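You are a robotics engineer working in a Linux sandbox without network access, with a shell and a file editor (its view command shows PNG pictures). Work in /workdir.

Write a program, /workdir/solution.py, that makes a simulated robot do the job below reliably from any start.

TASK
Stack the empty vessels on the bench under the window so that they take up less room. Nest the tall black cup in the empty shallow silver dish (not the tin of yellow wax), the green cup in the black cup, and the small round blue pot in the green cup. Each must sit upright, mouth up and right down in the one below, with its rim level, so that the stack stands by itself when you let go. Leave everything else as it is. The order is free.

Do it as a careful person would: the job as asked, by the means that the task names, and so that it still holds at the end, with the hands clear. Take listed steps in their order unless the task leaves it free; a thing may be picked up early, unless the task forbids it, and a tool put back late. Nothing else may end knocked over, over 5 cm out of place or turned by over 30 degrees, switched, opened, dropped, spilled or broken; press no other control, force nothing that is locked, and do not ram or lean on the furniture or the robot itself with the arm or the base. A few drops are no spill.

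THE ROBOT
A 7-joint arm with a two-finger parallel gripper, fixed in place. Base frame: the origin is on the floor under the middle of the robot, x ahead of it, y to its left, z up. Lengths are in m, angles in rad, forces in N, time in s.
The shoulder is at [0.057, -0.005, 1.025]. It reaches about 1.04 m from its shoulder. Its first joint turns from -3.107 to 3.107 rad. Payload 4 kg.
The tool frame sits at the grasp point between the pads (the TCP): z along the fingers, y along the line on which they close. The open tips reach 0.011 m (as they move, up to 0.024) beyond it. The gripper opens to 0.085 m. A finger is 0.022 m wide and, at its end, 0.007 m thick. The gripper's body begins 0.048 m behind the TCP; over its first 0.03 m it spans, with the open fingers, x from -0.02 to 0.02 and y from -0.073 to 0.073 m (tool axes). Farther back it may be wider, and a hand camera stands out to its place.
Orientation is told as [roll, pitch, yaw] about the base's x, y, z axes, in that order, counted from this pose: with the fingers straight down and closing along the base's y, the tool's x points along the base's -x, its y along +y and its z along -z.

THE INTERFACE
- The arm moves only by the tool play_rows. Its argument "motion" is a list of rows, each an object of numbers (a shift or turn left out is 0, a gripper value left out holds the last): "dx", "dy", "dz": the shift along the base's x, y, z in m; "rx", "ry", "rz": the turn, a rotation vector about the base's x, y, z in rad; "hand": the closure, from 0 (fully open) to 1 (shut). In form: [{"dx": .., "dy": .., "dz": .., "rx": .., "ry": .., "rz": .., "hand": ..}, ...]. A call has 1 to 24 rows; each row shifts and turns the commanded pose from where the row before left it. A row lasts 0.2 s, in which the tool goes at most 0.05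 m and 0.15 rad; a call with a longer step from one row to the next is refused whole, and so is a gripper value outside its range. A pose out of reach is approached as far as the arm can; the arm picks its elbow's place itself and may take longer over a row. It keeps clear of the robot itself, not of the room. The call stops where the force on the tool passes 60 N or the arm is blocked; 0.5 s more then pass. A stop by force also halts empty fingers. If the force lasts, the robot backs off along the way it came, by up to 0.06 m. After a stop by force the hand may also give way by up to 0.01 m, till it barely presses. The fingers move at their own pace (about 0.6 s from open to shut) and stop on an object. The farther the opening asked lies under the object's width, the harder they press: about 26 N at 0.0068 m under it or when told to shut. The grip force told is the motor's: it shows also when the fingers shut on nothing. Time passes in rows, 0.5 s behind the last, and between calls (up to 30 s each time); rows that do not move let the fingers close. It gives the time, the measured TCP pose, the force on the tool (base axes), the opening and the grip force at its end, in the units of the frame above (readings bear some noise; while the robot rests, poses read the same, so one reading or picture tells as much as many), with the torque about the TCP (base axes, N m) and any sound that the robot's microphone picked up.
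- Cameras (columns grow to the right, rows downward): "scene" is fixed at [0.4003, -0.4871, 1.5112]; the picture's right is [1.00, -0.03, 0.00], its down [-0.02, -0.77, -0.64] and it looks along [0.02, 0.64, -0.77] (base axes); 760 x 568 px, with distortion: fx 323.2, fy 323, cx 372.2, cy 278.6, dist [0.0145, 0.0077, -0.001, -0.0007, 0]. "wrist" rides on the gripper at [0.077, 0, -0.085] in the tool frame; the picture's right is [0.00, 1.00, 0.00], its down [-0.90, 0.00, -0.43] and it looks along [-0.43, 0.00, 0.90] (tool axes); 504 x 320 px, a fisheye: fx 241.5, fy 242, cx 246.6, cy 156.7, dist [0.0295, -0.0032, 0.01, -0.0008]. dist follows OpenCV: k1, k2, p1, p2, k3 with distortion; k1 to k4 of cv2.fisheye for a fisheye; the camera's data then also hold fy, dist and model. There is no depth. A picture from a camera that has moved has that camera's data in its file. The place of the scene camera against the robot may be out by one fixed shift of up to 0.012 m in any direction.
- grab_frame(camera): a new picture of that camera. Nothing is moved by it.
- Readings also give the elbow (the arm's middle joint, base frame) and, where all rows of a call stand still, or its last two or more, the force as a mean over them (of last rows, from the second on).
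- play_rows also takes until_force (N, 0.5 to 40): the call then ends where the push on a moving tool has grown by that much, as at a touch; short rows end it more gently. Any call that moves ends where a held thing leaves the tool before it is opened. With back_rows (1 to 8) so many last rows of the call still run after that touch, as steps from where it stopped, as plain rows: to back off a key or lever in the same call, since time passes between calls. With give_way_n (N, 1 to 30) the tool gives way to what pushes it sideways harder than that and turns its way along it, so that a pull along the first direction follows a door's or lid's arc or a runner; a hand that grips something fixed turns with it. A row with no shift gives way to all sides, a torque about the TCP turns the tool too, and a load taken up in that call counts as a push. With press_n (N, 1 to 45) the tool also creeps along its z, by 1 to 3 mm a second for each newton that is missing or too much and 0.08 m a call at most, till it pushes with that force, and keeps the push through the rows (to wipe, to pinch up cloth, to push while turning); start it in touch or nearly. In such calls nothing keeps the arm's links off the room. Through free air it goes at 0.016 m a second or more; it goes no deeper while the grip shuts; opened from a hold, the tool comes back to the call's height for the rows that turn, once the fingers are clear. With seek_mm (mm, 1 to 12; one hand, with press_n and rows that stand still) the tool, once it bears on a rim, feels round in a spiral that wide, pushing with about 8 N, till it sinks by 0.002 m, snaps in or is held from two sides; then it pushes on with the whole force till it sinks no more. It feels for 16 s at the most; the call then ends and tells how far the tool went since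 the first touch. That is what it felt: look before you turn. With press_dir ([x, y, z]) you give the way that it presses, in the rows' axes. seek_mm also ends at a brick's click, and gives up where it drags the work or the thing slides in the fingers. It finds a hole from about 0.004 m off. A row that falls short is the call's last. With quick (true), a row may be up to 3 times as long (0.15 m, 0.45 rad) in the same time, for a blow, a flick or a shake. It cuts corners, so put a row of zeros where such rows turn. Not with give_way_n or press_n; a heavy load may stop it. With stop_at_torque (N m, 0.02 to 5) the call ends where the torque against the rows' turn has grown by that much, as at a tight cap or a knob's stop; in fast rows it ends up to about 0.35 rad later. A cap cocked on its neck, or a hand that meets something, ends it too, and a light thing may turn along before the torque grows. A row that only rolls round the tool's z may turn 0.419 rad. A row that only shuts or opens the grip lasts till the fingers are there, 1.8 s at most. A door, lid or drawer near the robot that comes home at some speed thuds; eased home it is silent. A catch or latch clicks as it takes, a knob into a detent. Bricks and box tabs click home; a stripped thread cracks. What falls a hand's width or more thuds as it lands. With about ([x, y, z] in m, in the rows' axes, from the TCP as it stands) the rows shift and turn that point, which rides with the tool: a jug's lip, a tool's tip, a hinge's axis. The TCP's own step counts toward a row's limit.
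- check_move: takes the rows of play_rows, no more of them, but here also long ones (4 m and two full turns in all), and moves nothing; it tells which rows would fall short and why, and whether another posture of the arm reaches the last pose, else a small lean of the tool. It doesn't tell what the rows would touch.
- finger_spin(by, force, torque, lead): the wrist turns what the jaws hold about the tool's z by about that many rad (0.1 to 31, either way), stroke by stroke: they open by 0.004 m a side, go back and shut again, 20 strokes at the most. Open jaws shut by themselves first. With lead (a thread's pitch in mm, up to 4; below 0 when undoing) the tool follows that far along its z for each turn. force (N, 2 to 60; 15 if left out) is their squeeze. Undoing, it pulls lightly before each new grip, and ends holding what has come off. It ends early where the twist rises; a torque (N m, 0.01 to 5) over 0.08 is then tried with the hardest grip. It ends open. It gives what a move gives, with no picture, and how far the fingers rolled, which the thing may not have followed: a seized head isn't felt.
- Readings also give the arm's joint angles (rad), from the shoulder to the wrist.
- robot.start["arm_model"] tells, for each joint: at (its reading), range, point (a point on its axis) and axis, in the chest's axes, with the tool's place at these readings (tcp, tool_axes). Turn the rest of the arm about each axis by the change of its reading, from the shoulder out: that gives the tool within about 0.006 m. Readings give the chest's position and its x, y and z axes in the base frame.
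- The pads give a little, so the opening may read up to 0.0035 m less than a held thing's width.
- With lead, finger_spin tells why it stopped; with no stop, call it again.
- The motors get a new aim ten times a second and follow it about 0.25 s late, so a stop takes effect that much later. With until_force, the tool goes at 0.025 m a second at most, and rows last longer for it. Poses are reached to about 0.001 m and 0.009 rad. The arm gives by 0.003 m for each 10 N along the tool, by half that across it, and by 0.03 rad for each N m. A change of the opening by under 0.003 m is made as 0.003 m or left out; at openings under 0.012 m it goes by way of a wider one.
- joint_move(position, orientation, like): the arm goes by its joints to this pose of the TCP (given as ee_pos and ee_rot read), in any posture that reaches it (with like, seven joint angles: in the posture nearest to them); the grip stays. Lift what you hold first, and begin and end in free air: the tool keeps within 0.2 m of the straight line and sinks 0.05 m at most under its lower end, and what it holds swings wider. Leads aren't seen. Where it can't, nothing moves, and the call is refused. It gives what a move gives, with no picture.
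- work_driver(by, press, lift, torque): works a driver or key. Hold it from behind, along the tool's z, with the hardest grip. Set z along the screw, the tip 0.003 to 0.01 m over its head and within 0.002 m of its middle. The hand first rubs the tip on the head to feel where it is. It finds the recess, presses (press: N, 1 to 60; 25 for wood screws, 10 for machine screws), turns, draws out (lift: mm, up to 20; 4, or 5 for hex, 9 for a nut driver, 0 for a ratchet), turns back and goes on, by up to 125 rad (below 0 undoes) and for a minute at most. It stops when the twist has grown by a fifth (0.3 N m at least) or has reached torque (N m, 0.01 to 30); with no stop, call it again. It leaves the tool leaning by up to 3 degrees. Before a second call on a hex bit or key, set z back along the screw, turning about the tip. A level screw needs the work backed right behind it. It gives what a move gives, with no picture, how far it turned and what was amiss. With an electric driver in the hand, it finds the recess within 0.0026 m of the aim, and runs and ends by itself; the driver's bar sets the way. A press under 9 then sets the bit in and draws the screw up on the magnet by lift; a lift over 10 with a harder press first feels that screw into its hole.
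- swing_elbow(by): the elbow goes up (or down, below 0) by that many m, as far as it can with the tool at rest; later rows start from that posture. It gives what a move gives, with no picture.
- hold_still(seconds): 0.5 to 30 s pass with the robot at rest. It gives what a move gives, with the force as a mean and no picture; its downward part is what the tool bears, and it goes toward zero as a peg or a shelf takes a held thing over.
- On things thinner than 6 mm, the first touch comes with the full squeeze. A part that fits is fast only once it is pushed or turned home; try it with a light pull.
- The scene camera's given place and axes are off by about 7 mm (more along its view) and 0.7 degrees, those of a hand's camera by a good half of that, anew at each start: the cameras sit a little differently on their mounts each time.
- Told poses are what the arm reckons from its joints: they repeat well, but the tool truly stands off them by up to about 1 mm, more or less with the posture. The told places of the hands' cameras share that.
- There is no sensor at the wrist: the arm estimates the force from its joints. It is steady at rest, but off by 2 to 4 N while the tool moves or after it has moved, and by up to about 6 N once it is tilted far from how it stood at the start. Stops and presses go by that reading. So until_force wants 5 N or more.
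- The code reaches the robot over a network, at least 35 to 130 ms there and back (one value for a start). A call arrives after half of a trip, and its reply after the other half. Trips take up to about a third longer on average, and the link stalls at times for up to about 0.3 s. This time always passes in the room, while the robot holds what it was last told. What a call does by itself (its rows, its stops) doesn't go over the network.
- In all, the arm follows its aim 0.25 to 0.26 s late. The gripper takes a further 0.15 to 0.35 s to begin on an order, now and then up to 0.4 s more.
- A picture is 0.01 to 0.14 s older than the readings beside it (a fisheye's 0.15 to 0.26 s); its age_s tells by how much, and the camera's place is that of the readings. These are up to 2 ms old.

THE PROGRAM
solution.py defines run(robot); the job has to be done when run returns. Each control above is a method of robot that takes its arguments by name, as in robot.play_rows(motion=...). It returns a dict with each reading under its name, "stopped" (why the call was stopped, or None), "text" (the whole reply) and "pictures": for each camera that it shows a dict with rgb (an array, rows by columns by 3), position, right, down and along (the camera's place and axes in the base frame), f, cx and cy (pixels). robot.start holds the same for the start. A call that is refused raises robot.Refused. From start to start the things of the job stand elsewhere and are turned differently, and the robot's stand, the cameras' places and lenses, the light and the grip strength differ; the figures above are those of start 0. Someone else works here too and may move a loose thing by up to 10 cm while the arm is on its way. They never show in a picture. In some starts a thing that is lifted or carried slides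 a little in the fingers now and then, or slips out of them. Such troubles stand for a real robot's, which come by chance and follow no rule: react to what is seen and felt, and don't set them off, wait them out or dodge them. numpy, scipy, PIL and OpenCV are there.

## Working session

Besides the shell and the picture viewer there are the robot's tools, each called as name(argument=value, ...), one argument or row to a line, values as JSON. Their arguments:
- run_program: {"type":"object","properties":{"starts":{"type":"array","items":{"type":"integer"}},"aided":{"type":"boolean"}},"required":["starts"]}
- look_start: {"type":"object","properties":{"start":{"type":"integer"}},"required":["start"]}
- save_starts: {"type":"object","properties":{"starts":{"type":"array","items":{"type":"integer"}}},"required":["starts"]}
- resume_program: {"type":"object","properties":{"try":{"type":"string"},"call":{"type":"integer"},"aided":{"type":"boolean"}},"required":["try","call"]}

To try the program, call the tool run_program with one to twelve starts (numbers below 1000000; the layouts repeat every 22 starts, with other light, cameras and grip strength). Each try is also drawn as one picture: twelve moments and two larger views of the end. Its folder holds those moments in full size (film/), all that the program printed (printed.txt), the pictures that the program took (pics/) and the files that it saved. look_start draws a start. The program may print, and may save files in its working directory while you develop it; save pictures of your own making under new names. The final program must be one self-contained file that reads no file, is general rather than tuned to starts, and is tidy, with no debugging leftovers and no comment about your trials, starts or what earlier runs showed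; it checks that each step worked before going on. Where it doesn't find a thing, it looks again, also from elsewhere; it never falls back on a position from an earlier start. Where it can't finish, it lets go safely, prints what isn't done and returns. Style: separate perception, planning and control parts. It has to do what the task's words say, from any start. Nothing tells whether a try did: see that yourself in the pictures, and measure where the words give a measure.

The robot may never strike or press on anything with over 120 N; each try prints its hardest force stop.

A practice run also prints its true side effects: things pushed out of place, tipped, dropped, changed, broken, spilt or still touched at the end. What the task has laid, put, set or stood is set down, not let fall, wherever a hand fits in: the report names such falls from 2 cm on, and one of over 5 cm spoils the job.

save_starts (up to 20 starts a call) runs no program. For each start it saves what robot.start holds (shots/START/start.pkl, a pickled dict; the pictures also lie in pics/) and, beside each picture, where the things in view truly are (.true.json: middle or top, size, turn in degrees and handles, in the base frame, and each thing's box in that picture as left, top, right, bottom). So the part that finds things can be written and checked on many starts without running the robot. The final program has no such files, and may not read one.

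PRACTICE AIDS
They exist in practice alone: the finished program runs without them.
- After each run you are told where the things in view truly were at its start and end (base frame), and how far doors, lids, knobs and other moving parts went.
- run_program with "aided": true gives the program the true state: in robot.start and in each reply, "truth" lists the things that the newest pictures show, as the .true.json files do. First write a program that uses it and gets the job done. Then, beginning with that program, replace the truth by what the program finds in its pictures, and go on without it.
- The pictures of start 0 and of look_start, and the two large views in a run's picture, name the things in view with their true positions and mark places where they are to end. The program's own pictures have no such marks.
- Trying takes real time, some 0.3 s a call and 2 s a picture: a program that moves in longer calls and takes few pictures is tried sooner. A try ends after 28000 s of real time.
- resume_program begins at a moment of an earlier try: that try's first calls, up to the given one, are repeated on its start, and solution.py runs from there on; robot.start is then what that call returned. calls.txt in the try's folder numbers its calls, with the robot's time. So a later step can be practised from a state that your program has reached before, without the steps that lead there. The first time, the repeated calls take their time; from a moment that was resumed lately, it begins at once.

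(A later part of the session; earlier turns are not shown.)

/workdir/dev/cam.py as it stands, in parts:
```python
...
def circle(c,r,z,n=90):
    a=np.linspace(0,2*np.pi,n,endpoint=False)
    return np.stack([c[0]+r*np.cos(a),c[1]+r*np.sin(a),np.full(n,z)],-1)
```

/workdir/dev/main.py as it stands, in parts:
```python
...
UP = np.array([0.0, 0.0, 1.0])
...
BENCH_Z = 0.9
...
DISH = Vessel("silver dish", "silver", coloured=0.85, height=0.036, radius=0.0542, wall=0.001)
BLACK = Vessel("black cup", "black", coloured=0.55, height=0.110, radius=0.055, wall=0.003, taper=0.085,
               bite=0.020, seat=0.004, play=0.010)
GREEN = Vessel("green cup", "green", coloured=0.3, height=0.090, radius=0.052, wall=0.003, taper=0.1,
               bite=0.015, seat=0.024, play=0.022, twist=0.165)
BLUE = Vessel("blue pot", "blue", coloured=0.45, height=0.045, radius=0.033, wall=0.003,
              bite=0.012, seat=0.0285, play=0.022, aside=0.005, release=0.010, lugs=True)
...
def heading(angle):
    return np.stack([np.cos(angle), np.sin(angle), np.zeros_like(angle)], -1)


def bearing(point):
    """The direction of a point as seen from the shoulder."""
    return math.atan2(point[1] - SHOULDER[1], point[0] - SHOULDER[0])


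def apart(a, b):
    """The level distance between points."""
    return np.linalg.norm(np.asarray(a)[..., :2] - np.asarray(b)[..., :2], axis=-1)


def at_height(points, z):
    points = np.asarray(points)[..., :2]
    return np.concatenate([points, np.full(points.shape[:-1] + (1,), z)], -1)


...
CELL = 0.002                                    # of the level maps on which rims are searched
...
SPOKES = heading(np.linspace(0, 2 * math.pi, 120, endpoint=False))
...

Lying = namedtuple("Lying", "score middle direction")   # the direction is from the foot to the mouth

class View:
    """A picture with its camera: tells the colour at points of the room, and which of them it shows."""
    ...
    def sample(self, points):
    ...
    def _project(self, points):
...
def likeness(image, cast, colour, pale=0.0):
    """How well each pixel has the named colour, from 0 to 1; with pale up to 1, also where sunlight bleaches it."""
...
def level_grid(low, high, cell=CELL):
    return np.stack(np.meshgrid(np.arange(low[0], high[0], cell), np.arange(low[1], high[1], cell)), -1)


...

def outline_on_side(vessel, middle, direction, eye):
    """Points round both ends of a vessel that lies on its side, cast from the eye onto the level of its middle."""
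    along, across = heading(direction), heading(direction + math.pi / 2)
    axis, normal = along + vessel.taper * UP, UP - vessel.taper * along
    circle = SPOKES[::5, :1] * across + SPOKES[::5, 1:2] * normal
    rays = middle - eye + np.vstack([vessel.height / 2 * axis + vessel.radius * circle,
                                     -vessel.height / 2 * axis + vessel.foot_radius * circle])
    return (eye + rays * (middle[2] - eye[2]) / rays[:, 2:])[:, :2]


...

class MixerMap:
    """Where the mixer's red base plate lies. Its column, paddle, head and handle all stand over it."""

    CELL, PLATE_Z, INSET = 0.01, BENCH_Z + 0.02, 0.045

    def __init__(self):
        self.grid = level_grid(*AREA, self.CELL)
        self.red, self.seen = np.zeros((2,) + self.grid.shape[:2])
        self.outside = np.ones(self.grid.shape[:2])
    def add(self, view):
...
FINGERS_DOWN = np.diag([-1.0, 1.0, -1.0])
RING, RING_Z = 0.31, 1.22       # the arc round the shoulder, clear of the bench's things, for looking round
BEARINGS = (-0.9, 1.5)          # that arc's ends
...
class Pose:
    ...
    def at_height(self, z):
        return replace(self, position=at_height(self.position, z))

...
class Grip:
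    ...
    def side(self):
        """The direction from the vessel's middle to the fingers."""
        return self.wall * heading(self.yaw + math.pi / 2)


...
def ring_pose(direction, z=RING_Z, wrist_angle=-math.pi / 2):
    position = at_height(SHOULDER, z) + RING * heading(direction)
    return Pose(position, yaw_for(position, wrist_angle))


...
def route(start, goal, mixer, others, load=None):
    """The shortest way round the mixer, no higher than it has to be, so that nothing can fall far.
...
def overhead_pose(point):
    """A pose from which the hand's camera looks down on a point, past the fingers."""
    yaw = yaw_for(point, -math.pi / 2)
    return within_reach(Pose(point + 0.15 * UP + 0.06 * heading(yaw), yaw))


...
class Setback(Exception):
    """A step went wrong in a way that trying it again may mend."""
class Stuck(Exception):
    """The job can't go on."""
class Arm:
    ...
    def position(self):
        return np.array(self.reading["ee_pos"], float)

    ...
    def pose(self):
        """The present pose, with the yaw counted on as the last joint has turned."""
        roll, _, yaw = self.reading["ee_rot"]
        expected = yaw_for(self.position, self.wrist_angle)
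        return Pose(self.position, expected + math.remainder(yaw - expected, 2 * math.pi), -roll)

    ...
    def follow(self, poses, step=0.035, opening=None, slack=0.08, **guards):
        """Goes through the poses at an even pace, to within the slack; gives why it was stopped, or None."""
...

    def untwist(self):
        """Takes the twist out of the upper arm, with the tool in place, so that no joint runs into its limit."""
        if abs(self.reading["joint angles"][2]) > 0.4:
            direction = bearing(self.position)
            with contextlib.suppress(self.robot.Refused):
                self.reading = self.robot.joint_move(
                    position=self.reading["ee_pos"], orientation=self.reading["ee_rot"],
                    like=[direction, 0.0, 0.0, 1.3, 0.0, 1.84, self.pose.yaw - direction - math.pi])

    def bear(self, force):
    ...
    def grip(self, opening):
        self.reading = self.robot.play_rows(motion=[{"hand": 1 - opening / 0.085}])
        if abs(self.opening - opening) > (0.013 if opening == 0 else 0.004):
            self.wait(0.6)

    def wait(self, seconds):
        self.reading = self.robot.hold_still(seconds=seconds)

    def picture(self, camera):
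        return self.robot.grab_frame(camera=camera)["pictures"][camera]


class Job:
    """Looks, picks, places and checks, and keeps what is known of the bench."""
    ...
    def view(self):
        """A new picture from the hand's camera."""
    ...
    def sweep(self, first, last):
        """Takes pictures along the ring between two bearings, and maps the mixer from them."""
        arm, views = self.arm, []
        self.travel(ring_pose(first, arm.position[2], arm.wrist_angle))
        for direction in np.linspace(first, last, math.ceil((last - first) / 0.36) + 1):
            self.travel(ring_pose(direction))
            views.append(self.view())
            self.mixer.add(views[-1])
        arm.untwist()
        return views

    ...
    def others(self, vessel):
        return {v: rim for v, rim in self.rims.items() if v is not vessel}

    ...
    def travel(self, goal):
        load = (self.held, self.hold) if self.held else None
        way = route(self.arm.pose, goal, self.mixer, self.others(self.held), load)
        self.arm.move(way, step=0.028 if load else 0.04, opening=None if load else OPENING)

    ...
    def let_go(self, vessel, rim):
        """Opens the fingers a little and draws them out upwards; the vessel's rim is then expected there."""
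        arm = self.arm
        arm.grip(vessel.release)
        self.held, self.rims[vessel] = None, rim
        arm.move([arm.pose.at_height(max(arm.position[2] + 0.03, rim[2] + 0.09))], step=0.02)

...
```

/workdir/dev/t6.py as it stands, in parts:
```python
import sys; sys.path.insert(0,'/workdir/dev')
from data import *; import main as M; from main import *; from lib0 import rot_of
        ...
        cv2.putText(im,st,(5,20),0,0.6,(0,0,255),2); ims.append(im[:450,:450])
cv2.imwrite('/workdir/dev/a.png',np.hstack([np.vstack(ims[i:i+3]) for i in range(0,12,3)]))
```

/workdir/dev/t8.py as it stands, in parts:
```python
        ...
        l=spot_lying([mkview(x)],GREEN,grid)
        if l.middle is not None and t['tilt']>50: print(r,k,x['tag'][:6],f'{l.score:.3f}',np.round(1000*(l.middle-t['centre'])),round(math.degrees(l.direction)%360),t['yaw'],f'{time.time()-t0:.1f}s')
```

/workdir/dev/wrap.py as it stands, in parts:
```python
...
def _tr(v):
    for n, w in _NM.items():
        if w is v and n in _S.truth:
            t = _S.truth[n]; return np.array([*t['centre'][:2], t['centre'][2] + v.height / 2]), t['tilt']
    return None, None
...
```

```bash
cd /workdir && cat dev/main.py > solution.py; cat >> solution.py <<'EOF'

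def run(robot):
    s=robot.start
    def home():
        r=robot.joint_move(position=s['ee_pos'], orientation=s['ee_rot'], like=s['joint angles']); return r['joint angles'][:3]
    print(robot.check_move(motion=[dict(dx=.01)])['text'][:300])
    for name,row in [('+x',dict(dx=.03)),('-y',dict(dy=-.03)),('+z',dict(dz=.03)),('-z',dict(dz=-.03)),('+rz',dict(rz=.12)),('-rz',dict(rz=-.12)),('swing',dict(dx=.035,dy=-.012,rz=-.1)),('tuck',dict(dx=.022,dy=-.029,rz=-.08)),('tuck norz',dict(dx=.022,dy=-.029)),('tuck slow',dict(dx=.007,dy=-.01,rz=-.03))]:
        r=robot.play_rows(motion=[row]*2); print(name, (r['stopped'] or '')[:40], r['ee_pos'], r['joint angles'][:3], 'home', home())
    job=Job(robot); arm=job.arm
    p=ring_pose(bearing(arm.position)-0.3, arm.position[2], arm.wrist_angle)
    r=robot.joint_move(position=list(p.position), orientation=[0,0,math.remainder(p.yaw,2*math.pi)], like=s['joint angles']); print(r['text'][:300])
EOF
```

```text
(no output)
```

run_program(
  starts=[2019],
  aided=true,
)

```text
start 2019: the program ran to its end; ended at 29 s after 22 calls; force stops 0; side effects: none; picture: runs/040_start2019/film.png
truly, at the start (base frame, m): mixing cup middle [0.278, 0.291, 0.955], turned 137.0 degrees; hard oil dish middle [0.429, 0.445, 0.918], turned 175.0 degrees; plaster cup middle [0.473, 0.175, 0.945], turned -168.0 degrees; back box middle [0.614, 0.094, 0.923], turned 54.0 degrees; mixer paddle middle [0.304, 0.587, 1.172], turned to 0.0 degrees (shut 0.0, open 360.0); filler mixer head middle [0.325, 0.608, 1.394], slid to 0.0 (shut 0.0, open 0.17); filler mixer speed dial middle [0.423, 0.595, 0.98], turned to 0.0 degrees (shut 0.0, open 150.0)
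truly, at the end (base frame, m): mixing cup middle [0.278, 0.291, 0.955], turned 137.0 degrees; hard oil dish middle [0.429, 0.445, 0.918], turned 175.0 degrees; plaster cup middle [0.473, 0.175, 0.945], turned -168.0 degrees; back box middle [0.614, 0.094, 0.923], turned 54.0 degrees; mixer paddle middle [0.304, 0.587, 1.172], turned to 0.0 degrees (shut 0.0, open 360.0); filler mixer head middle [0.325, 0.608, 1.394], slid to 0.0 (shut 0.0, open 0.17)
truly, parts that move: mixer paddle turns from 0 (shut) to 360 (open) degrees: 0 at the start, 0 to 0 on the way, 0 at the end; filler mixer head slides from 0 (shut) to 170 (open) mm: 0 at the start, 0 to 0 on the way, 0 at the end; filler mixer speed dial turns from 0 (shut) to 150 (open) degrees: 0 at the start, 0 to 0 on the way, 0 at the end
every row is in reach
+x  [0.2067, 0.3466, 1.2301] [1.199, 0.188, 0.047] home [1.307, 0.141, -0.026]
-y  [0.1456, 0.2872, 1.2307] [0.089, 0.079, -1.292] home [1.258, 0.147, -0.091]
+z  [0.1453, 0.3466, 1.2738] [1.326, 0.188, -0.005] home [1.314, 0.143, -0.019]
-z  [0.1458, 0.347, 1.1703] [1.299, 0.112, -0.037] home [1.293, 0.143, -0.047]
+rz  [0.1456, 0.3471, 1.2302] [1.267, 0.143, -0.079] home [1.279, 0.145, -0.063]
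-rz  [0.1457, 0.3469, 1.2304] [1.292, 0.145, -0.047] home [1.267, 0.145, -0.079]
swing  [0.2159, 0.323, 1.2302] [1.122, 0.143, 0.005] home [1.246, 0.143, -0.108]
tuck  [0.1899, 0.2887, 1.2299] [1.114, 0.038, -0.031] home [1.286, 0.145, -0.058]
tuck norz  [0.1892, 0.2883, 1.2306] [1.148, 0.037, 0.003] home [1.26, 0.143, -0.086]
tuck slow stopped in row 2: the arm was blocked (a [0.1532, 0.3365, 1.2302] [1.236, 0.122, -0.077] home [1.255, 0.143, -0.093]
clock: 28.9
ee_pos: [0.2185, 0.2591, 1.2309]
ee_rot: [0.004, 0.002, -0.297]
wrist_force: [-1.2, 1.2, -1.1]
torque: [-0.29, -0.29, -0.08]
finger_gap: 0.0852
grasp_force: 0.0
joint angles: [1.052, 0.007, 0.038, 1.258, -0.003, 1.874, 1.829]
elbow: [0.0658, -0.0, 1.4462]
chest position: [-0.0001, -0.0,
```

```bash
cd /workdir && python3 - <<'EOF'
p='dev/main.py'; s=open(p).read()
def rep(a,b):
    global s
    assert s.count(a)==1,(s.count(a),a)
    s=s.replace(a,b)
rep('''    def untwist(self):
        """Takes the twist out of the upper arm, with the tool in place, so that no joint runs into its limit."""
        if abs(self.reading["joint angles"][2]) > 0.4:
            direction = bearing(self.position)
            with contextlib.suppress(self.robot.Refused):
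                self.reading = self.robot.joint_move(
                    position=self.reading["ee_pos"], orientation=self.reading["ee_rot"],
                    like=[direction, 0.0, 0.0, 1.3, 0.0, 1.84, self.pose.yaw - direction - math.pi])
''','''    def go_by_joints(self, pose):
        """Goes to a pose on the ring, into the posture with least twist in the upper arm, if the arm can."""
        direction = bearing(pose.position)
        with contextlib.suppress(self.robot.Refused):
            self.reading = self.robot.joint_move(
                position=pose.position.tolist(), orientation=[0.0, 0.0, math.remainder(pose.yaw, 2 * math.pi)],
                like=[direction, 0.0, 0.0, 1.3, 0.0, 1.84, pose.yaw - direction - math.pi])

    def untwist(self):
        """Takes the twist out of the upper arm, so that no joint runs into its limit."""
        if abs(self.reading["joint angles"][2]) > 0.4:
            self.go_by_joints(self.pose)
''')
rep('''        self.travel(ring_pose(first, arm.position[2], arm.wrist_angle))
        for direction''','''        try:
            self.travel(ring_pose(first, arm.position[2], arm.wrist_angle))
        except Setback as setback:
            if "robot's body" not in str(setback):
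                raise
            arm.go_by_joints(ring_pose(first, RING_Z, arm.wrist_angle))
        for direction''')
open(p,'w').write(s)
EOF
cat > dev/exp9.py <<'EOF'

# in-motion forced drops near the stack
_travel = Job.travel
_done = set()
_rng = []
def _drop(self, goal):
    v = self.held
    if not _rng: _rng.append(np.random.default_rng(int(abs(sum(_S.start['joint angles'])) * 1e4) + SEED))
    if v and v not in _done and v in WHICH:
        _done.add(v)
        d = _rng[0].uniform(*WHICH[v])
        way = route(self.arm.pose, goal, self.mixer, self.others(v), (v, self.hold))
        tgt = self.rims[self.stack[-1]]
        off = self.held_rim - self.arm.position
        rob = self.arm.robot; arm = self.arm
        class Inj:
            Refused = rob.Refused
            def play_rows(s, motion, **k):
                p = arm.position.copy(); end = goal.axes @ self.hold
                for i, r in enumerate(motion):
                    p = p + [r['dx'], r['dy'], r['dz']]
                    if apart(p + end, tgt) < d:
                        motion = [*motion[:i], *[{**r, 'hand': 1 - 0.016 / 0.085} for r in motion[i:i + 2]]]
                        arm.reading = rob.play_rows(motion=motion, **k)
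                        return {**arm.reading, 'stopped': 'test'}
                return rob.play_rows(motion=motion, **k)
        arm.robot = Inj()
        try: arm.follow(way, step=0.028)
        finally: arm.robot = rob
        arm.wait(1.0); arm.grip(0.0); arm.picture('wrist')
        print(f"DROP {v.colour} d={d:.3f} ->", np.round(_tr(v)[0] - at_height(tgt, 0.9 + v.height / 2), 3), _tr(v)[1])
        if COLLECT:
            self.let_go(v, at_height(self.held_rim, self.stack[-1].nested + v.height))
            b = bearing(self.rims[v]); n = len(_S.pics)
            self.sweep(*np.clip([b - 0.35, b + 0.35], *BEARINGS))
            self.travel(overhead_pose(self.rims[v])); self.view()
            _CASES.append(dict(v=v.colour, pics=list(range(n, len(_S.pics))), near=self.rims[v], tgt=tgt, cast=self.cast, he=self.height_error))
            _pk.dump(_CASES, open('cases.pkl', 'wb'))
            t, tilt = _tr(v)
            if tilt > 5 or t[2] > v.nested + 0.02: raise Stuck('case')
            self.rims[v] = t
        raise Setback("test")
    return _travel(self, goal)
Job.travel = _drop
_CASES = []
EOF
(cat dev/main.py dev/wrap.py dev/exp9.py; echo "SEED=0; COLLECT=True; WHICH={BLACK:(0.03,0.1), GREEN:(0.02,0.11), BLUE:(0.02,0.1)}") > solution.py; python3 - <<'EOF'
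import pickle
l=pickle.load(open('/workdir/runs/038_start2019/log.pkl','rb')); print(l[-1]['truth']['mixing cup'])
EOF
```

```text
{'name': 'mixing cup', 'centre': [0.428, 0.443, 0.959], 'size': [0.11, 0.107, 0.11], 'yaw': 129.0, 'tilt': 0, 'foot_top_z': [0.904, 1.014]}
```

run_program(
  starts=[2019,100,101,102,103,104,105,106],
  aided=true,
)

```text
start 2019: the program ran to its end; ended at 57 s after 42 calls; force stops 0; side effects: beaker tipped; picture: runs/041_start2019/film.png
truly, at the start (base frame, m): mixing cup middle [0.278, 0.291, 0.955], turned 137.0 degrees; hard oil dish middle [0.429, 0.445, 0.918], turned 175.0 degrees; plaster cup middle [0.473, 0.175, 0.945], turned -168.0 degrees; back box middle [0.614, 0.094, 0.923], turned 54.0 degrees; mixer paddle middle [0.304, 0.587, 1.172], turned to 0.0 degrees (shut 0.0, open 360.0); filler mixer head middle [0.325, 0.608, 1.394], slid to 0.0 (shut 0.0, open 0.17); filler mixer speed dial middle [0.423, 0.595, 0.98], turned to 0.0 degrees (shut 0.0, open 150.0)
truly, at the end (base frame, m): mixing cup middle [0.317, 0.328, 0.95], turned 138.0 degrees; hard oil dish middle [0.431, 0.448, 0.918], turned 175.0 degrees; plaster cup middle [0.473, 0.175, 0.945], turned -168.0 degrees; back box middle [0.614, 0.094, 0.923], turned 54.0 degrees; mixer paddle middle [0.304, 0.587, 1.172], turned to 0.0 degrees (shut 0.0, open 360.0); filler mixer head middle [0.325, 0.608, 1.394], slid to 0.0 (shut 0.0, open 0.17); filler mixer speed dial middle [0.423, 0.595, 0.98], turned to 0.0 degrees (shut 0.0, open 150.0)
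truly, parts that move: mixer paddle turns from 0 (shut) to 360 (open) degrees: 0 at the start, 0 to 0 on the way, 0 at the end; filler mixer head slides from 0 (shut) to 170 (open) mm: 0 at the start, 0 to 0 on the way, 0 at the end; filler mixer speed dial turns from 0 (shut) to 150 (open) degrees: 0 at the start, 0 to 0 on the way, 0 at the end
DROP black d=0.054 -> [-0.114 -0.112  0.05 ] 85
Stopping: case.
Not done: the black cup in the silver dish.
Not done: the green cup in the black cup.
Not done: the blue pot in the green cup.
t 56.7 pics 14

start 100: the program ran to its end; ended at 50 s after 41 calls; force stops 0; side effects: none; picture: runs/041_start100/film.png
truly, at the start (base frame, m): mixing cup middle [0.306, 0.388, 0.955], turned 80.0 degrees; hard oil dish middle [0.395, 0.225, 0.918], turned 21.0 degrees; plaster cup middle [0.547, 0.13, 0.945], turned 30.0 degrees; back box middle [0.692, 0.058, 0.923], turned 147.0 degrees; oil brush middle [0.587, 0.318, 0.908], turned -41.0 degrees; mixer paddle middle [0.269, 0.622, 1.172], turned to 0.0 degrees (shut 0.0, open 360.0)
truly, at the end (base frame, m): mixing cup middle [0.403, 0.217, 0.975], turned 65.0 degrees; hard oil dish middle [0.394, 0.226, 0.918], turned 21.0 degrees; plaster cup middle [0.547, 0.13, 0.945], turned 30.0 degrees; back box middle [0.692, 0.058, 0.923], turned 147.0 degrees; mixer paddle middle [0.269, 0.622, 1.172], turned to 0.0 degrees (shut 0.0, open 360.0); oil brush middle [0.587, 0.318, 0.908], turned -41.0 degrees
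truly, parts that move: mixer paddle turns from 0 (shut) to 360 (open) degrees: 0 at the start, 0 to 0 on the way, 0 at the end; filler mixer head slides from 0 (shut) to 170 (open) mm: 0 at the start, 0 to 0 on the way, 0 at the end; filler mixer speed dial turns from 0 (shut) to 150 (open) degrees: 0 at the start, 0 to 0 on the way, 0 at the end; glass cleaner spray trigger turns from 0 (shut) to 20 (open) degrees: -0 at the start, -0 to -0 on the way, -0 at the end
DROP black d=0.076 -> [ 0.01  -0.005  0.075] 35
Stopping: case.
Not done: the black cup in the silver dish.
Not done: the green cup in the black cup.
Not done: the blue pot in the green cup.
t 50.3 pics 14

start 101: the program ran to its end; ended at 55 s after 42 calls; force stops 0; side effects: beaker tipped; picture: runs/041_start101/film.png
truly, at the start (base frame, m): mixing cup middle [0.438, 0.232, 0.955], turned 112.0 degrees; hard oil dish middle [0.413, 0.009, 0.918], turned -22.0 degrees; plaster cup middle [0.52, -0.289, 0.945], turned 7.0 degrees; back box middle [0.525, -0.456, 0.923], turned 28.0 degrees; mixer paddle middle [0.63, 0.25, 1.172], turned to 0.0 degrees (shut 0.0, open 360.0); filler mixer head middle [0.659, 0.25, 1.394], slid to 0.0 (shut 0.0, open 0.17); filler mixer speed dial middle [0.72, 0.172, 0.98], turned to 0.0 degrees (shut 0.0, open 150.0)
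truly, at the end (base frame, m): mixing cup middle [0.422, -0.009, 0.975], turned 133.0 degrees; hard oil dish middle [0.413, 0.008, 0.918], turned -21.0 degrees; plaster cup middle [0.52, -0.289, 0.945], turned 7.0 degrees; back box middle [0.525, -0.456, 0.923], turned 28.0 degrees; mixer paddle middle [0.63, 0.25, 1.172], turned to 0.0 degrees (shut 0.0, open 360.0); filler mixer head middle [0.659, 0.25, 1.394], slid to 0.0 (shut 0.0, open 0.17); filler mixer speed dial middle [0.72, 0.172, 0.98], turned to 0.0 degrees (shut 0.0, open 150.0)
truly, parts that move: mixer paddle turns from 0 (shut) to 360 (open) degrees: 0 at the start, 0 to 0 on the way, 0 at the end; filler mixer head slides from 0 (shut) to 170 (open) mm: 0 at the start, 0 to 0 on the way, 0 at the end; filler mixer speed dial turns from 0 (shut) to 150 (open) degrees: 0 at the start, 0 to 0 on the way, 0 at the end
DROP black d=0.042 -> [ 0.013 -0.014  0.075] 42
Stopping: case.
Not done: the black cup in the silver dish.
Not done: the green cup in the black cup.
Not done: the blue pot in the green cup.
t 55.2 pics 15

start 102: the program ran to its end; ended at 57 s after 42 calls; force stops 0; side effects: none; picture: runs/041_start102/film.png
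truly, at the start (base frame, m): mixing cup middle [0.443, 0.177, 0.955], turned -10.0 degrees; hard oil dish middle [0.574, 0.01, 0.918], turned -73.0 degrees; plaster cup middle [0.437, -0.173, 0.945], turned 131.0 degrees; back box middle [0.395, -0.383, 0.923], turned 1.0 degrees; mixer paddle middle [0.63, 0.2, 1.172], turned to 0.0 degrees (shut 0.0, open 360.0); filler mixer head middle [0.659, 0.2, 1.394], slid to 0.0 (shut 0.0, open 0.17)
truly, at the end (base frame, m): mixing cup middle [0.544, 0.025, 0.991], turned 1.0 degrees; hard oil dish middle [0.574, 0.01, 0.918], turned -73.0 degrees; plaster cup middle [0.437, -0.173, 0.945], turned 131.0 degrees; back box middle [0.395, -0.383, 0.923], turned 1.0 degrees; mixer paddle middle [0.63, 0.2, 1.172], turned to 0.0 degrees (shut 0.0, open 360.0); filler mixer head middle [0.659, 0.2, 1.394], slid to 0.0 (shut 0.0, open 0.17); filler mixer speed dial middle [0.72, 0.122, 0.98], turned to 0.0 degrees (shut 0.0, open 150.0)
truly, parts that move: mixer paddle turns from 0 (shut) to 360 (open) degrees: 0 at the start, 0 to 0 on the way, 0 at the end; filler mixer head slides from 0 (shut) to 170 (open) mm: 0 at the start, 0 to 0 on the way, 0 at the end; filler mixer speed dial turns from 0 (shut) to 150 (open) degrees: 0 at the start, 0 to 0 on the way, 0 at the end
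DROP black d=0.044 -> [-0.027  0.014  0.091] 0
Stopping: case.
Not done: the black cup in the silver dish.
Not done: the green cup in the black cup.
Not done: the blue pot in the green cup.
t 57.4 pics 15

start 103: the program ran to its end; ended at 100 s after 84 calls; force stops 0; side effects: trowel tub tipped; picture: runs/041_start103/film.png
truly, at the start (base frame, m): mixing cup middle [0.432, 0.136, 0.955], turned -97.0 degrees; hard oil dish middle [0.464, 0.0, 0.918], turned -180.0 degrees; plaster cup middle [0.418, -0.196, 0.945], turned -73.0 degrees; back box middle [0.472, -0.473, 0.923], turned -25.0 degrees; mixer paddle middle [0.63, 0.2, 1.172], turned to 0.0 degrees (shut 0.0, open 360.0); filler mixer head middle [0.659, 0.2, 1.394], slid to 0.0 (shut 0.0, open 0.17); oil brush middle [0.64, -0.24, 0.908], turned -86.0 degrees; filler mixer speed dial middle [0.72, 0.122, 0.98], turned to 0.0 degrees (shut 0.0, open 150.0)
truly, at the end (base frame, m): mixing cup middle [0.463, 0.003, 0.959], turned -110.0 degrees; hard oil dish middle [0.464, 0.001, 0.918], turned -180.0 degrees; plaster cup middle [0.446, -0.154, 0.947], turned -14.0 degrees; back box middle [0.472, -0.473, 0.923], turned -25.0 degrees; mixer paddle middle [0.63, 0.2, 1.172], turned to 0.0 degrees (shut 0.0, open 360.0); filler mixer head middle [0.659, 0.2, 1.394], slid to 0.0 (shut 0.0, open 0.17)
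truly, parts that move: mixer paddle turns from 0 (shut) to 360 (open) degrees: 0 at the start, 0 to 0 on the way, 0 at the end; filler mixer head slides from 0 (shut) to 170 (open) mm: 0 at the start, 0 to 0 on the way, 0 at the end; filler mixer speed dial turns from 0 (shut) to 150 (open) degrees: 0 at the start, 0 to 0 on the way, 0 at the end
DROP black d=0.079 -> [-0.027  0.114  0.055] 0
Trying again: test.
DROP green d=0.095 -> [-0.013 -0.155  0.047] 84
Stopping: case.
Done: the black cup in the silver dish.
Not done: the green cup in the black cup.
Not done: the blue pot in the green cup.
t 100.3 pics 28

start 104: the program ran to its end; ended at 60 s after 46 calls; force stops 0; side effects: beaker tipped; picture: runs/041_start104/film.png
truly, at the start (base frame, m): mixing cup middle [0.416, 0.446, 0.955], turned 173.0 degrees; hard oil dish middle [0.361, 0.061, 0.918], turned -40.0 degrees; plaster cup middle [0.374, -0.193, 0.945], turned 56.0 degrees; back box middle [0.322, -0.368, 0.923], turned 4.0 degrees; mixer paddle middle [0.58, 0.25, 1.172], turned to 0.0 degrees (shut 0.0, open 360.0); filler mixer head middle [0.609, 0.25, 1.394], slid to 0.0 (shut 0.0, open 0.17); paint shaker timer dial middle [0.46, 0.682, 1.075], turned to 0.0 degrees (shut 0.0, open 120.0); paint shaker stop button middle [0.466, 0.658, 0.99], slid to -0.0 (shut 0.0, open 0.003); filler mixer speed dial middle [0.67, 0.172, 0.98], turned to 0.0 degrees (shut 0.0, open 150.0)
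truly, at the end (base frame, m): mixing cup middle [0.373, 0.223, 0.95], turned 179.0 degrees; hard oil dish middle [0.361, 0.061, 0.918], turned -40.0 degrees; plaster cup middle [0.374, -0.193, 0.945], turned 56.0 degrees; back box middle [0.322, -0.368, 0.923], turned 4.0 degrees; mixer paddle middle [0.58, 0.25, 1.172], turned to 0.0 degrees (shut 0.0, open 360.0); filler mixer head middle [0.609, 0.25, 1.394], slid to 0.0 (shut 0.0, open 0.17); filler mixer speed dial middle [0.67, 0.172, 0.98], turned to 0.0 degrees (shut 0.0, open 150.0)
truly, parts that move: mixer paddle turns from 0 (shut) to 360 (open) degrees: 0 at the start, 0 to 0 on the way, 0 at the end; filler mixer head slides from 0 (shut) to 170 (open) mm: 0 at the start, 0 to 0 on the way, 0 at the end; paint shaker timer dial turns from 0 (shut) to 120 (open) degrees: 0 at the start, 0 to 0 on the way, 0 at the end; paint shaker stop button slides from 0 (shut) to 3 (open) mm: -0 at the start, -0 to -0 on the way, -0 at the end; filler mixer speed dial turns from 0 (shut) to 150 (open) degrees: 0 at the start, 0 to 0 on the way, 0 at the end; paint shaker start button slides from 0 (shut) to 3 (open) mm: -0 at the start, -0 to -0 on the way, -0 at the end; paint shaker door turns from 0 (shut) to 110 (open) degrees: 0 at the start, 0 to 0 on the way, 0 at the end
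DROP black d=0.091 -> [0.009 0.16  0.05 ] 85
Stopping: case.
Not done: the black cup in the silver dish.
Not done: the green cup in the black cup.
Not done: the blue pot in the green cup.
t 59.9 pics 17

start 105: the program ran to its end; ended at 55 s after 40 calls; force stops 0; side effects: none; picture: runs/041_start105/film.png
truly, at the start (base frame, m): mixing cup middle [0.278, 0.291, 0.955], turned 137.0 degrees; hard oil dish middle [0.429, 0.445, 0.918], turned 175.0 degrees; plaster cup middle [0.473, 0.175, 0.945], turned -168.0 degrees; back box middle [0.614, 0.094, 0.923], turned 54.0 degrees; mixer paddle middle [0.304, 0.587, 1.172], turned to 0.0 degrees (shut 0.0, open 360.0); filler mixer head middle [0.325, 0.608, 1.394], slid to 0.0 (shut 0.0, open 0.17)
truly, at the end (base frame, m): mixing cup middle [0.4, 0.407, 0.991], turned 127.0 degrees; hard oil dish middle [0.429, 0.446, 0.918], turned 173.0 degrees; plaster cup middle [0.473, 0.175, 0.945], turned -168.0 degrees; back box middle [0.614, 0.094, 0.923], turned 54.0 degrees; mixer paddle middle [0.304, 0.587, 1.172], turned to 0.0 degrees (shut 0.0, open 360.0); filler mixer head middle [0.325, 0.608, 1.394], slid to 0.0 (shut 0.0, open 0.17); filler mixer speed dial middle [0.423, 0.595, 0.98], turned to 0.0 degrees (shut 0.0, open 150.0)
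truly, parts that move: mixer paddle turns from 0 (shut) to 360 (open) degrees: 0 at the start, 0 to 0 on the way, 0 at the end; filler mixer head slides from 0 (shut) to 170 (open) mm: 0 at the start, 0 to 0 on the way, 0 at the end; filler mixer speed dial turns from 0 (shut) to 150 (open) degrees: 0 at the start, 0 to 0 on the way, 0 at the end
DROP black d=0.069 -> [-0.026 -0.026  0.095] 11
Stopping: case.
Not done: the black cup in the silver dish.
Not done: the green cup in the black cup.
Not done: the blue pot in the green cup.
t 54.5 pics 14

start 106: the program ran to its end; ended at 72 s after 60 calls; force stops 0; side effects: none; picture: runs/041_start106/film.png
truly, at the start (base frame, m): mixing cup middle [0.458, 0.201, 0.955], turned -83.0 degrees; hard oil dish middle [0.526, 0.036, 0.918], turned 63.0 degrees; plaster cup middle [0.55, -0.199, 0.945], turned 50.0 degrees; back box middle [0.555, -0.348, 0.923], turned 81.0 degrees
truly, at the end (base frame, m): mixing cup middle [0.5, 0.065, 0.991], turned -89.0 degrees; hard oil dish middle [0.526, 0.036, 0.918], turned 64.0 degrees; plaster cup middle [0.55, -0.199, 0.945], turned 50.0 degrees; back box middle [0.555, -0.348, 0.923], turned 81.0 degrees; mixer paddle middle [0.68, 0.25, 1.172], turned to 0.0 degrees (shut 0.0, open 360.0)
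truly, parts that move: mixer paddle turns from 0 (shut) to 360 (open) degrees: 0 at the start, 0 to 0 on the way, 0 at the end; filler mixer speed dial turns from 0 (shut) to 150 (open) degrees: 0 at the start, 0 to 0 on the way, 0 at the end
DROP black d=0.032 -> [-0.024  0.032  0.091] 0
Stopping: case.
Not done: the black cup in the silver dish.
Not done: the green cup in the black cup.
Not done: the blue pot in the green cup.
t 72.5 pics 23
```

```bash
cd /workdir && (cat dev/main.py dev/wrap.py dev/exp9.py; echo "SEED=1; COLLECT=True; WHICH={GREEN:(0.02,0.08), BLUE:(0.02,0.08)}") > solution.py
```

```text
(no output)
```

run_program(
  starts=[107,108,109,110,111,112],
  aided=true,
)

```text
start 107: the program ran to its end; ended at 90 s after 62 calls; force stops 0; side effects: trowel tub tipped; picture: runs/042_start107/film.png
truly, at the start (base frame, m): mixing cup middle [0.349, 0.297, 0.955], turned -139.0 degrees; hard oil dish middle [0.493, 0.044, 0.918], turned -41.0 degrees; plaster cup middle [0.455, -0.161, 0.945], turned 111.0 degrees; back box middle [0.342, -0.294, 0.923], turned 162.0 degrees; mixer paddle middle [0.58, 0.25, 1.172], turned to 0.0 degrees (shut 0.0, open 360.0); filler mixer head middle [0.609, 0.25, 1.394], slid to 0.0 (shut 0.0, open 0.17); filler mixer speed dial middle [0.67, 0.172, 0.98], turned to 0.0 degrees (shut 0.0, open 150.0); oil brush middle [0.59, -0.19, 0.908], turned -86.0 degrees
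truly, at the end (base frame, m): mixing cup middle [0.49, 0.042, 0.959], turned -128.0 degrees; hard oil dish middle [0.492, 0.044, 0.918], turned -41.0 degrees; plaster cup middle [0.492, 0.05, 1.037], turned 141.0 degrees; back box middle [0.342, -0.294, 0.923], turned 162.0 degrees; mixer paddle middle [0.58, 0.25, 1.172], turned to 0.0 degrees (shut 0.0, open 360.0); filler mixer head middle [0.609, 0.25, 1.394], slid to 0.0 (shut 0.0, open 0.17); filler mixer speed dial middle [0.67, 0.172, 0.98], turned to 0.0 degrees (shut 0.0, open 150.0)
truly, parts that move: mixer paddle turns from 0 (shut) to 360 (open) degrees: 0 at the start, 0 to 0 on the way, 0 at the end; filler mixer head slides from 0 (shut) to 170 (open) mm: 0 at the start, 0 to 0 on the way, 0 at the end; filler mixer speed dial turns from 0 (shut) to 150 (open) degrees: 0 at the start, 0 to 0 on the way, 0 at the end; paint shaker stop button slides from 0 (shut) to 3 (open) mm: -0 at the start, -0 to -0 on the way, -0 at the end
DROP green d=0.049 -> [-0.006 -0.017  0.157] 14
Stopping: case.
Done: the black cup in the silver dish.
Not done: the green cup in the black cup.
Not done: the blue pot in the green cup.
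t 89.7 pics 21

start 108: the program ran to its end; ended at 77 s after 60 calls; force stops 0; side effects: trowel tub tipped; picture: runs/042_start108/film.png
truly, at the start (base frame, m): mixing cup middle [0.107, 0.576, 0.955], turned -70.0 degrees; hard oil dish middle [0.269, 0.392, 0.918], turned -90.0 degrees; plaster cup middle [0.458, 0.332, 0.945], turned -113.0 degrees; back box middle [0.6, 0.141, 0.923], turned 172.0 degrees; mixer paddle middle [0.269, 0.693, 1.172], turned to 0.0 degrees (shut 0.0, open 360.0)
truly, at the end (base frame, m): mixing cup middle [0.269, 0.389, 0.959], turned -40.0 degrees; hard oil dish middle [0.269, 0.393, 0.918], turned -90.0 degrees; plaster cup middle [0.572, 0.277, 0.947], turned -105.0 degrees; back box middle [0.6, 0.141, 0.923], turned 172.0 degrees; mixer paddle middle [0.269, 0.693, 1.172], turned to 0.0 degrees (shut 0.0, open 360.0)
truly, parts that move: mixer paddle turns from 0 (shut) to 360 (open) degrees: 0 at the start, 0 to 0 on the way, 0 at the end; filler mixer speed dial turns from 0 (shut) to 150 (open) degrees: 0 at the start, 0 to 0 on the way, 0 at the end; filler mixer head slides from 0 (shut) to 170 (open) mm: 0 at the start, 0 to 0 on the way, 0 at the end; paint shaker stop button slides from 0 (shut) to 3 (open) mm: -0 at the start, -0 to -0 on the way, -0 at the end; paint shaker timer dial turns from 0 (shut) to 120 (open) degrees: 0 at the start, 0 to 0 on the way, 0 at the end; glass cleaner spray trigger turns from 0 (shut) to 20 (open) degrees: -0 at the start, -0 to -0 on the way, -0 at the end
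DROP green d=0.079 -> [ 0.299 -0.112  0.047] 84
Stopping: case.
Done: the black cup in the silver dish.
Not done: the green cup in the black cup.
Not done: the blue pot in the green cup.
t 77.3 pics 20

start 109: the program ran to its end; ended at 130 s after 99 calls; force stops 0; side effects: none; picture: runs/042_start109/film.png
truly, at the start (base frame, m): mixing cup middle [0.146, 0.495, 0.955], turned 107.0 degrees; hard oil dish middle [0.372, 0.354, 0.918], turned -124.0 degrees; plaster cup middle [0.446, 0.214, 0.945], turned 92.0 degrees; back box middle [0.646, -0.003, 0.923], turned 123.0 degrees; mixer paddle middle [0.339, 0.622, 1.172], turned to 0.0 degrees (shut 0.0, open 360.0); oil brush middle [0.658, 0.318, 0.908], turned -41.0 degrees; filler mixer head middle [0.36, 0.643, 1.394], slid to 0.0 (shut 0.0, open 0.17); filler mixer speed dial middle [0.458, 0.631, 0.98], turned to 0.0 degrees (shut 0.0, open 150.0)
truly, at the end (base frame, m): mixing cup middle [0.361, 0.365, 0.959], turned 98.0 degrees; hard oil dish middle [0.364, 0.365, 0.918], turned -128.0 degrees; plaster cup middle [0.381, 0.325, 1.059], turned 116.0 degrees; back box middle [0.646, -0.003, 0.923], turned 123.0 degrees; mixer paddle middle [0.339, 0.622, 1.172], turned to 0.0 degrees (shut 0.0, open 360.0); filler mixer head middle [0.36, 0.643, 1.394], slid to 0.0 (shut 0.0, open 0.17)
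truly, parts that move: mixer paddle turns from 0 (shut) to 360 (open) degrees: 0 at the start, 0 to 0 on the way, 0 at the end; filler mixer head slides from 0 (shut) to 170 (open) mm: 0 at the start, 0 to 0 on the way, 0 at the end; filler mixer speed dial turns from 0 (shut) to 150 (open) degrees: 0 at the start, 0 to 0 on the way, 0 at the end; paint shaker stop button slides from 0 (shut) to 3 (open) mm: -0 at the start, -0 to -0 on the way, -0 at the end; paint shaker timer dial turns from 0 (shut) to 120 (open) degrees: 0 at the start, 0 to 0 on the way, 0 at the end
Trying again: the black cup does not go into the silver dish.
DROP green d=0.060 -> [ 0.016 -0.03   0.159] 0
Stopping: case.
Done: the black cup in the silver dish.
Not done: the green cup in the black cup.
Not done: the blue pot in the green cup.
t 130.1 pics 29

start 110: the program ran to its end; ended at 78 s after 61 calls; force stops 0; side effects: trowel tub tipped; picture: runs/042_start110/film.png
truly, at the start (base frame, m): mixing cup middle [0.403, 0.228, 0.955], turned -121.0 degrees; hard oil dish middle [0.527, -0.022, 0.918], turned 0.0 degrees; plaster cup middle [0.412, -0.215, 0.945], turned -74.0 degrees; back box middle [0.375, -0.348, 0.923], turned -123.0 degrees
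truly, at the end (base frame, m): mixing cup middle [0.529, -0.016, 0.959], turned -129.0 degrees; hard oil dish middle [0.528, -0.02, 0.918], turned 0.0 degrees; plaster cup middle [0.487, -0.117, 0.961], turned -52.0 degrees; back box middle [0.375, -0.348, 0.923], turned -123.0 degrees; mixer paddle middle [0.63, 0.2, 1.172], turned to 0.0 degrees (shut 0.0, open 360.0); filler mixer head middle [0.659, 0.2, 1.394], slid to 0.0 (shut 0.0, open 0.17)
truly, parts that move: mixer paddle turns from 0 (shut) to 360 (open) degrees: 0 at the start, 0 to 0 on the way, 0 at the end; filler mixer head slides from 0 (shut) to 170 (open) mm: 0 at the start, 0 to 0 on the way, 0 at the end; filler mixer speed dial turns from 0 (shut) to 150 (open) degrees: 0 at the start, 0 to 0 on the way, 0 at the end
DROP green d=0.063 -> [-0.029 -0.071  0.155] 25
Stopping: case.
Done: the black cup in the silver dish.
Not done: the green cup in the black cup.
Not done: the blue pot in the green cup.
t 77.8 pics 21

start 111: the program ran to its end; ended at 75 s after 63 calls; force stops 0; side effects: none; picture: runs/042_start111/film.png
truly, at the start (base frame, m): mixing cup middle [0.31, 0.424, 0.955], turned -114.0 degrees; hard oil dish middle [0.247, 0.279, 0.918], turned -46.0 degrees; plaster cup middle [0.433, 0.127, 0.945], turned -121.0 degrees; back box middle [0.585, -0.018, 0.923], turned -47.0 degrees; mixer paddle middle [0.198, 0.622, 1.172], turned to 0.0 degrees (shut 0.0, open 360.0); filler mixer head middle [0.219, 0.643, 1.394], slid to 0.0 (shut 0.0, open 0.17); oil brush middle [0.516, 0.318, 0.908], turned -41.0 degrees
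truly, at the end (base frame, m): mixing cup middle [0.245, 0.278, 0.959], turned -113.0 degrees; hard oil dish middle [0.247, 0.278, 0.918], turned -46.0 degrees; plaster cup middle [0.238, 0.283, 1.036], turned -90.0 degrees; back box middle [0.585, -0.018, 0.923], turned -47.0 degrees; mixer paddle middle [0.198, 0.622, 1.172], turned to 0.0 degrees (shut 0.0, open 360.0); filler mixer head middle [0.219, 0.643, 1.394], slid to 0.0 (shut 0.0, open 0.17)
truly, parts that move: mixer paddle turns from 0 (shut) to 360 (open) degrees: 0 at the start, 0 to 0 on the way, 0 at the end; filler mixer head slides from 0 (shut) to 170 (open) mm: 0 at the start, 0 to 0 on the way, 0 at the end; filler mixer speed dial turns from 0 (shut) to 150 (open) degrees: 0 at the start, 0 to 0 on the way, 0 at the end; glass cleaner spray trigger turns from 0 (shut) to 20 (open) degrees: -0 at the start, -0 to -0 on the way, -0 at the end
DROP green d=0.051 -> [-0.012  0.008  0.136] 35
Stopping: case.
Done: the black cup in the silver dish.
Not done: the green cup in the black cup.
Not done: the blue pot in the green cup.
t 75.2 pics 22

start 112: the program ran to its end; ended at 68 s after 57 calls; force stops 0; side effects: none; picture: runs/042_start112/film.png
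truly, at the start (base frame, m): mixing cup middle [0.359, 0.295, 0.955], turned 42.0 degrees; hard oil dish middle [0.467, 0.404, 0.918], turned -31.0 degrees; plaster cup middle [0.67, 0.116, 0.945], turned 40.0 degrees; back box middle [0.689, -0.028, 0.923], turned 105.0 degrees
truly, at the end (base frame, m): mixing cup middle [0.469, 0.411, 0.959], turned 38.0 degrees; hard oil dish middle [0.468, 0.408, 0.918], turned -31.0 degrees; plaster cup middle [0.535, 0.325, 0.96], turned 61.0 degrees; back box middle [0.689, -0.028, 0.923], turned 105.0 degrees; mixer paddle middle [0.339, 0.622, 1.172], turned to 0.0 degrees (shut 0.0, open 360.0); filler mixer head middle [0.36, 0.643, 1.394], slid to 0.0 (shut 0.0, open 0.17)
truly, parts that move: mixer paddle turns from 0 (shut) to 360 (open) degrees: 0 at the start, 0 to 0 on the way, 0 at the end; filler mixer speed dial turns from 0 (shut) to 150 (open) degrees: 0 at the start, 0 to 0 on the way, 0 at the end; glass cleaner spray trigger turns from 0 (shut) to 20 (open) degrees: -0 at the start, -0 to -0 on the way, -0 at the end; filler mixer head slides from 0 (shut) to 170 (open) mm: 0 at the start, 0 to 0 on the way, 0 at the end
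DROP green d=0.048 -> [ 0.039 -0.052  0.159] 17
Stopping: case.
Done: the black cup in the silver dish.
Not done: the green cup in the black cup.
Not done: the blue pot in the green cup.
t 67.5 pics 19
```

```bash
cd /workdir && python3 - <<'EOF'
p='dev/main.py'; s=open(p).read()
a=s.index('def outline_on_side('); b=s.index('class MixerMap:')
s=s[:a]+'''def patches(view, vessel, near, within):
    """The outlines of the patches of the vessel's colour and about its size, on the level of a point and round it."""
    grid, outlines = level_grid(near - within, near + within), []
    image, shown = view.sample(at_height(grid, near[2]))
    for pale in (0.0, 0.5, 1.0):
        coloured = (likeness(image, view.cast, vessel.colour, pale) > 0.4) & shown
        labels, _ = ndimage.label(ndimage.binary_opening(coloured, iterations=3))
        sizes = np.bincount(labels.ravel()) * CELL ** 2 / (2 * vessel.radius * vessel.height)
        outlines += [cv2.convexHull(1000 * grid[labels == label].astype(np.float32))
                     for label in np.flatnonzero((sizes > 0.7) & (sizes < 4))]
    return outlines


def agreement(vessel, middle, turn, eye, z, outlines):
    """The largest share that the tilted vessel, as seen from the eye, has in common with a patch on the level z."""
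    ends = np.vstack([vessel.radius * SPOKES[::5] + vessel.height / 2 * UP,
                      vessel.foot_radius * SPOKES[::5] - vessel.height / 2 * UP])
    rays = middle + turn.apply(ends) - eye
    own = cv2.convexHull(1000 * (eye + rays * (z - eye[2]) / rays[:, 2:])[:, :2].astype(np.float32))
    shared = np.array([cv2.intersectConvexConvex(own, outline)[0] for outline in outlines])
    return np.max(shared / (cv2.contourArea(own) + [cv2.contourArea(o) for o in outlines] - shared), initial=0)


def climb(score, guesses, steps):
    """The best (score, values) that is reached from any of the guesses."""
    simplex = np.vstack([np.zeros(len(steps)), np.eye(len(steps))])
    fit = min((minimize(lambda x: -score(x * steps), guess / steps, method="Nelder-Mead",
                        options={"initial_simplex": guess / steps + simplex, "xatol": 0.02, "fatol": 1e-3})
               for guess in guesses), key=lambda result: result.fun)
    return -fit.fun, fit.x * steps


def spot_lying(views, vessel, near, within):
    """The patch of the vessel's colour near a point that best has its outline as it lies on its side."""
    def fit(view, outline):
        def score(values):
            turn = Rotation.from_rotvec((math.pi / 2 - vessel.taper) * heading(values[2] + math.pi / 2))
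            return agreement(vessel, at_height(values, vessel.lying), turn, view.origin, vessel.lying, [outline])

        guesses = [np.append(outline.mean(0) / 1000, direction) for direction in np.arange(8) * math.pi / 4]
        best, values = climb(score, guesses, np.array([0.005, 0.005, 0.2]))
        return Fallen(best, at_height(values, vessel.lying), values[2], math.pi / 2)

    fits = [fit(view, outline) for view in views
            for outline in patches(view, vessel, at_height(near, vessel.lying), within)]
    return max(fits, key=lambda fallen: fallen.score, default=Fallen(0.0, None, None, None))


def spot_leaning(views, vessel, near):
    """The place and tilt of the vessel near a point that best give its outline in all the pictures."""
    seen = [(view.origin, patches(view, vessel, near, 0.3)) for view in views]

    def score(values):
        turn = Rotation.from_rotvec([*values[3:], 0])
        shares = [agreement(vessel, values[:3], turn, eye, near[2], outlines) for eye, outlines in seen]
        return np.mean(sorted(shares)[1:])      # it may be hidden in one of them

    offsets = itertools.product(*[np.arange(-0.15, 0.16, 0.03)] * 2, np.arange(-0.06, 0.07, 0.03))
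    rough = max((np.append(near + offset, [0, 0]) for offset in offsets), key=score)
    guesses = [rough + [0, 0, 0, *tilt * spoke[:2]] for tilt in (0.4, 1.2) for spoke in SPOKES[::20]]
    best, values = climb(score, guesses, np.array([0.01, 0.01, 0.01, 0.2, 0.2]))
    return Fallen(best, values[:3], math.atan2(-values[3], values[4]), math.hypot(*values[3:]))


'''+s[b:]
s=s.replace('''Lying = namedtuple("Lying", "score middle direction")   # the direction is from the foot to the mouth''','''Fallen = namedtuple("Fallen", "score middle direction tilt")    # the direction is from the foot to the mouth''')
s=s.replace("(cv2.contourArea(own) + [cv2.contourArea(o) for o in outlines] - shared)","(cv2.contourArea(own) - shared + [cv2.contourArea(o) for o in outlines])")
open(p,'w').write(s)
EOF
cat > dev/t30.py <<'EOF'
import sys,glob,pickle,time
sys.path.insert(0,'/workdir/dev')
from main import *
NM={'black':('mixing cup',BLACK),'green':('plaster cup',GREEN),'blue':('back box',BLUE)}
def mk(e,c):
    ax=Rotation.from_euler('xyz',e['rot']).as_matrix()@FINGERS_DOWN
    v=View(e['pic'],(e['p'],ax,e['gap']),c['he']); v.cast=c['cast']; return v
tiles=[]
for d in sorted(sum([glob.glob(f'/workdir/runs/{a}*/cases.pkl') for a in sys.argv[1:]],[])):
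    log=pickle.load(open(d.replace('cases','log'),'rb'))
    for c in pickle.load(open(d,'rb')):
        name,v=NM[c['v']]; views=[mk(log[i],c) for i in c['pics']]; t=log[c['pics'][-1]]['truth'][name]
        top={BLACK:DISH,GREEN:BLACK,BLUE:GREEN}[v].nested
        t0=time.time(); near=at_height(c['tgt'],(BENCH_Z+top+v.height)/2); f=spot_leaning(views,v,near)
        turn=Rotation.from_rotvec(f.tilt*heading(f.direction+math.pi/2))
        sh=[agreement(v,f.middle,turn,w.origin,near[2],patches(w,v,near,0.3)) for w in views]
        print(d.split('/')[3],c['v'],f'{f.score:.2f}',np.round(sh,2),'err',np.round(1000*(f.middle-t['centre'])),'tilt',round(math.degrees(f.tilt)),t['tilt'],'dir',round(math.degrees(f.direction)),f'{time.time()-t0:.1f}s')
        row=[]
        for w in views[-4:]:
            im=w.rgb.astype(np.uint8).copy()
            for r,h,col in ((v.radius,1,(255,0,0)),(v.foot_radius,-1,(255,255,0))):
                px,_=w._project(f.middle+turn.apply(r*SPOKES[::3]+h*v.height/2*UP))
                for q in px: cv2.circle(im,tuple(int(x) for x in q),1,col,-1)
            cx,cy=w._project(np.array([t['centre']]))[0][0].astype(int)
            im=cv2.copyMakeBorder(im,300,300,300,300,cv2.BORDER_CONSTANT); cx=np.clip(cx,-150,650);cy=np.clip(cy,-150,450)
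            row.append(cv2.resize(im[cy+200:cy+400,cx+200:cx+400],(150,150),interpolation=cv2.INTER_AREA))
        row+= [np.zeros((150,150,3),np.uint8)]*(4-len(row))
        tiles.append(np.hstack(row))
if len(tiles)%2: tiles.append(np.zeros_like(tiles[0]))
cv2.imwrite('/workdir/dev/a.png',np.vstack([np.hstack(tiles[i:i+2]) for i in range(0,len(tiles),2)])[...,::-1])
EOF
python3 dev/t30.py 041 042
```

```text
041_start100 black 0.83 [0.85 0.94 0.   0.69] err [ 1. -5. -7.] tilt 34 35 dir -37 0.9s
041_start101 black 0.88 [0.84 0.92 0.   0.87] err [  3.  -3. -11.] tilt 47 42 dir -67 0.9s
041_start102 black 0.73 [0.3  0.9  0.52 0.79] err [  5.   6. -16.] tilt 11 0 dir -9 0.9s
041_start103 black 0.87 [0.5  0.81 0.94 0.87] err [  3.  -4. -10.] tilt 2 0 dir -164 0.9s
041_start103 green 0.33 [0.98 0.   0.   0.  ] err [-5. -5.  1.] tilt 83 84 dir -95 0.7s
041_start104 black 0.80 [0.   0.7  0.84 0.87] err [9. 5. 1.] tilt 91 85 dir -98 0.8s
041_start105 black 0.53 [0.   0.36 0.76 0.47] err [ 26. 244. -65.] tilt 78 0 dir -64 1.1s
041_start106 black 0.81 [0.   0.81 0.77 0.86] err [  9.   6. -21.] tilt 19 0 dir 42 0.9s
041_start2019 black 0.80 [0.79 0.73 0.   0.88] err [101. 125. -51.] tilt 27 85 dir -20 0.9s
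042_start107 green 0.78 [0.   0.96 0.43 0.95] err [-4.  0. -0.] tilt 37 40 dir 80 0.7s
042_start108 green 0.29 [0.87 0.   0.   0.  ] err [ 39.  41. -78.] tilt 78 84 dir -106 0.8s
042_start109 green 0.78 [0.48 0.98 0.   0.89] err [10. -2. -1.] tilt 1 0 dir 169 0.9s
042_start110 green 0.61 [0.86 0.96 0.   0.  ] err [-6.  0. 10.] tilt 44 41 dir -119 0.7s
042_start111 green 0.89 [0.51 0.97 0.73 0.96] err [8. 1. 0.] tilt 32 35 dir 146 0.9s
042_start112 green 0.64 [0.96 0.96 0.   0.  ] err [ 4.  7. -2.] tilt 28 28 dir -44 0.7s
```

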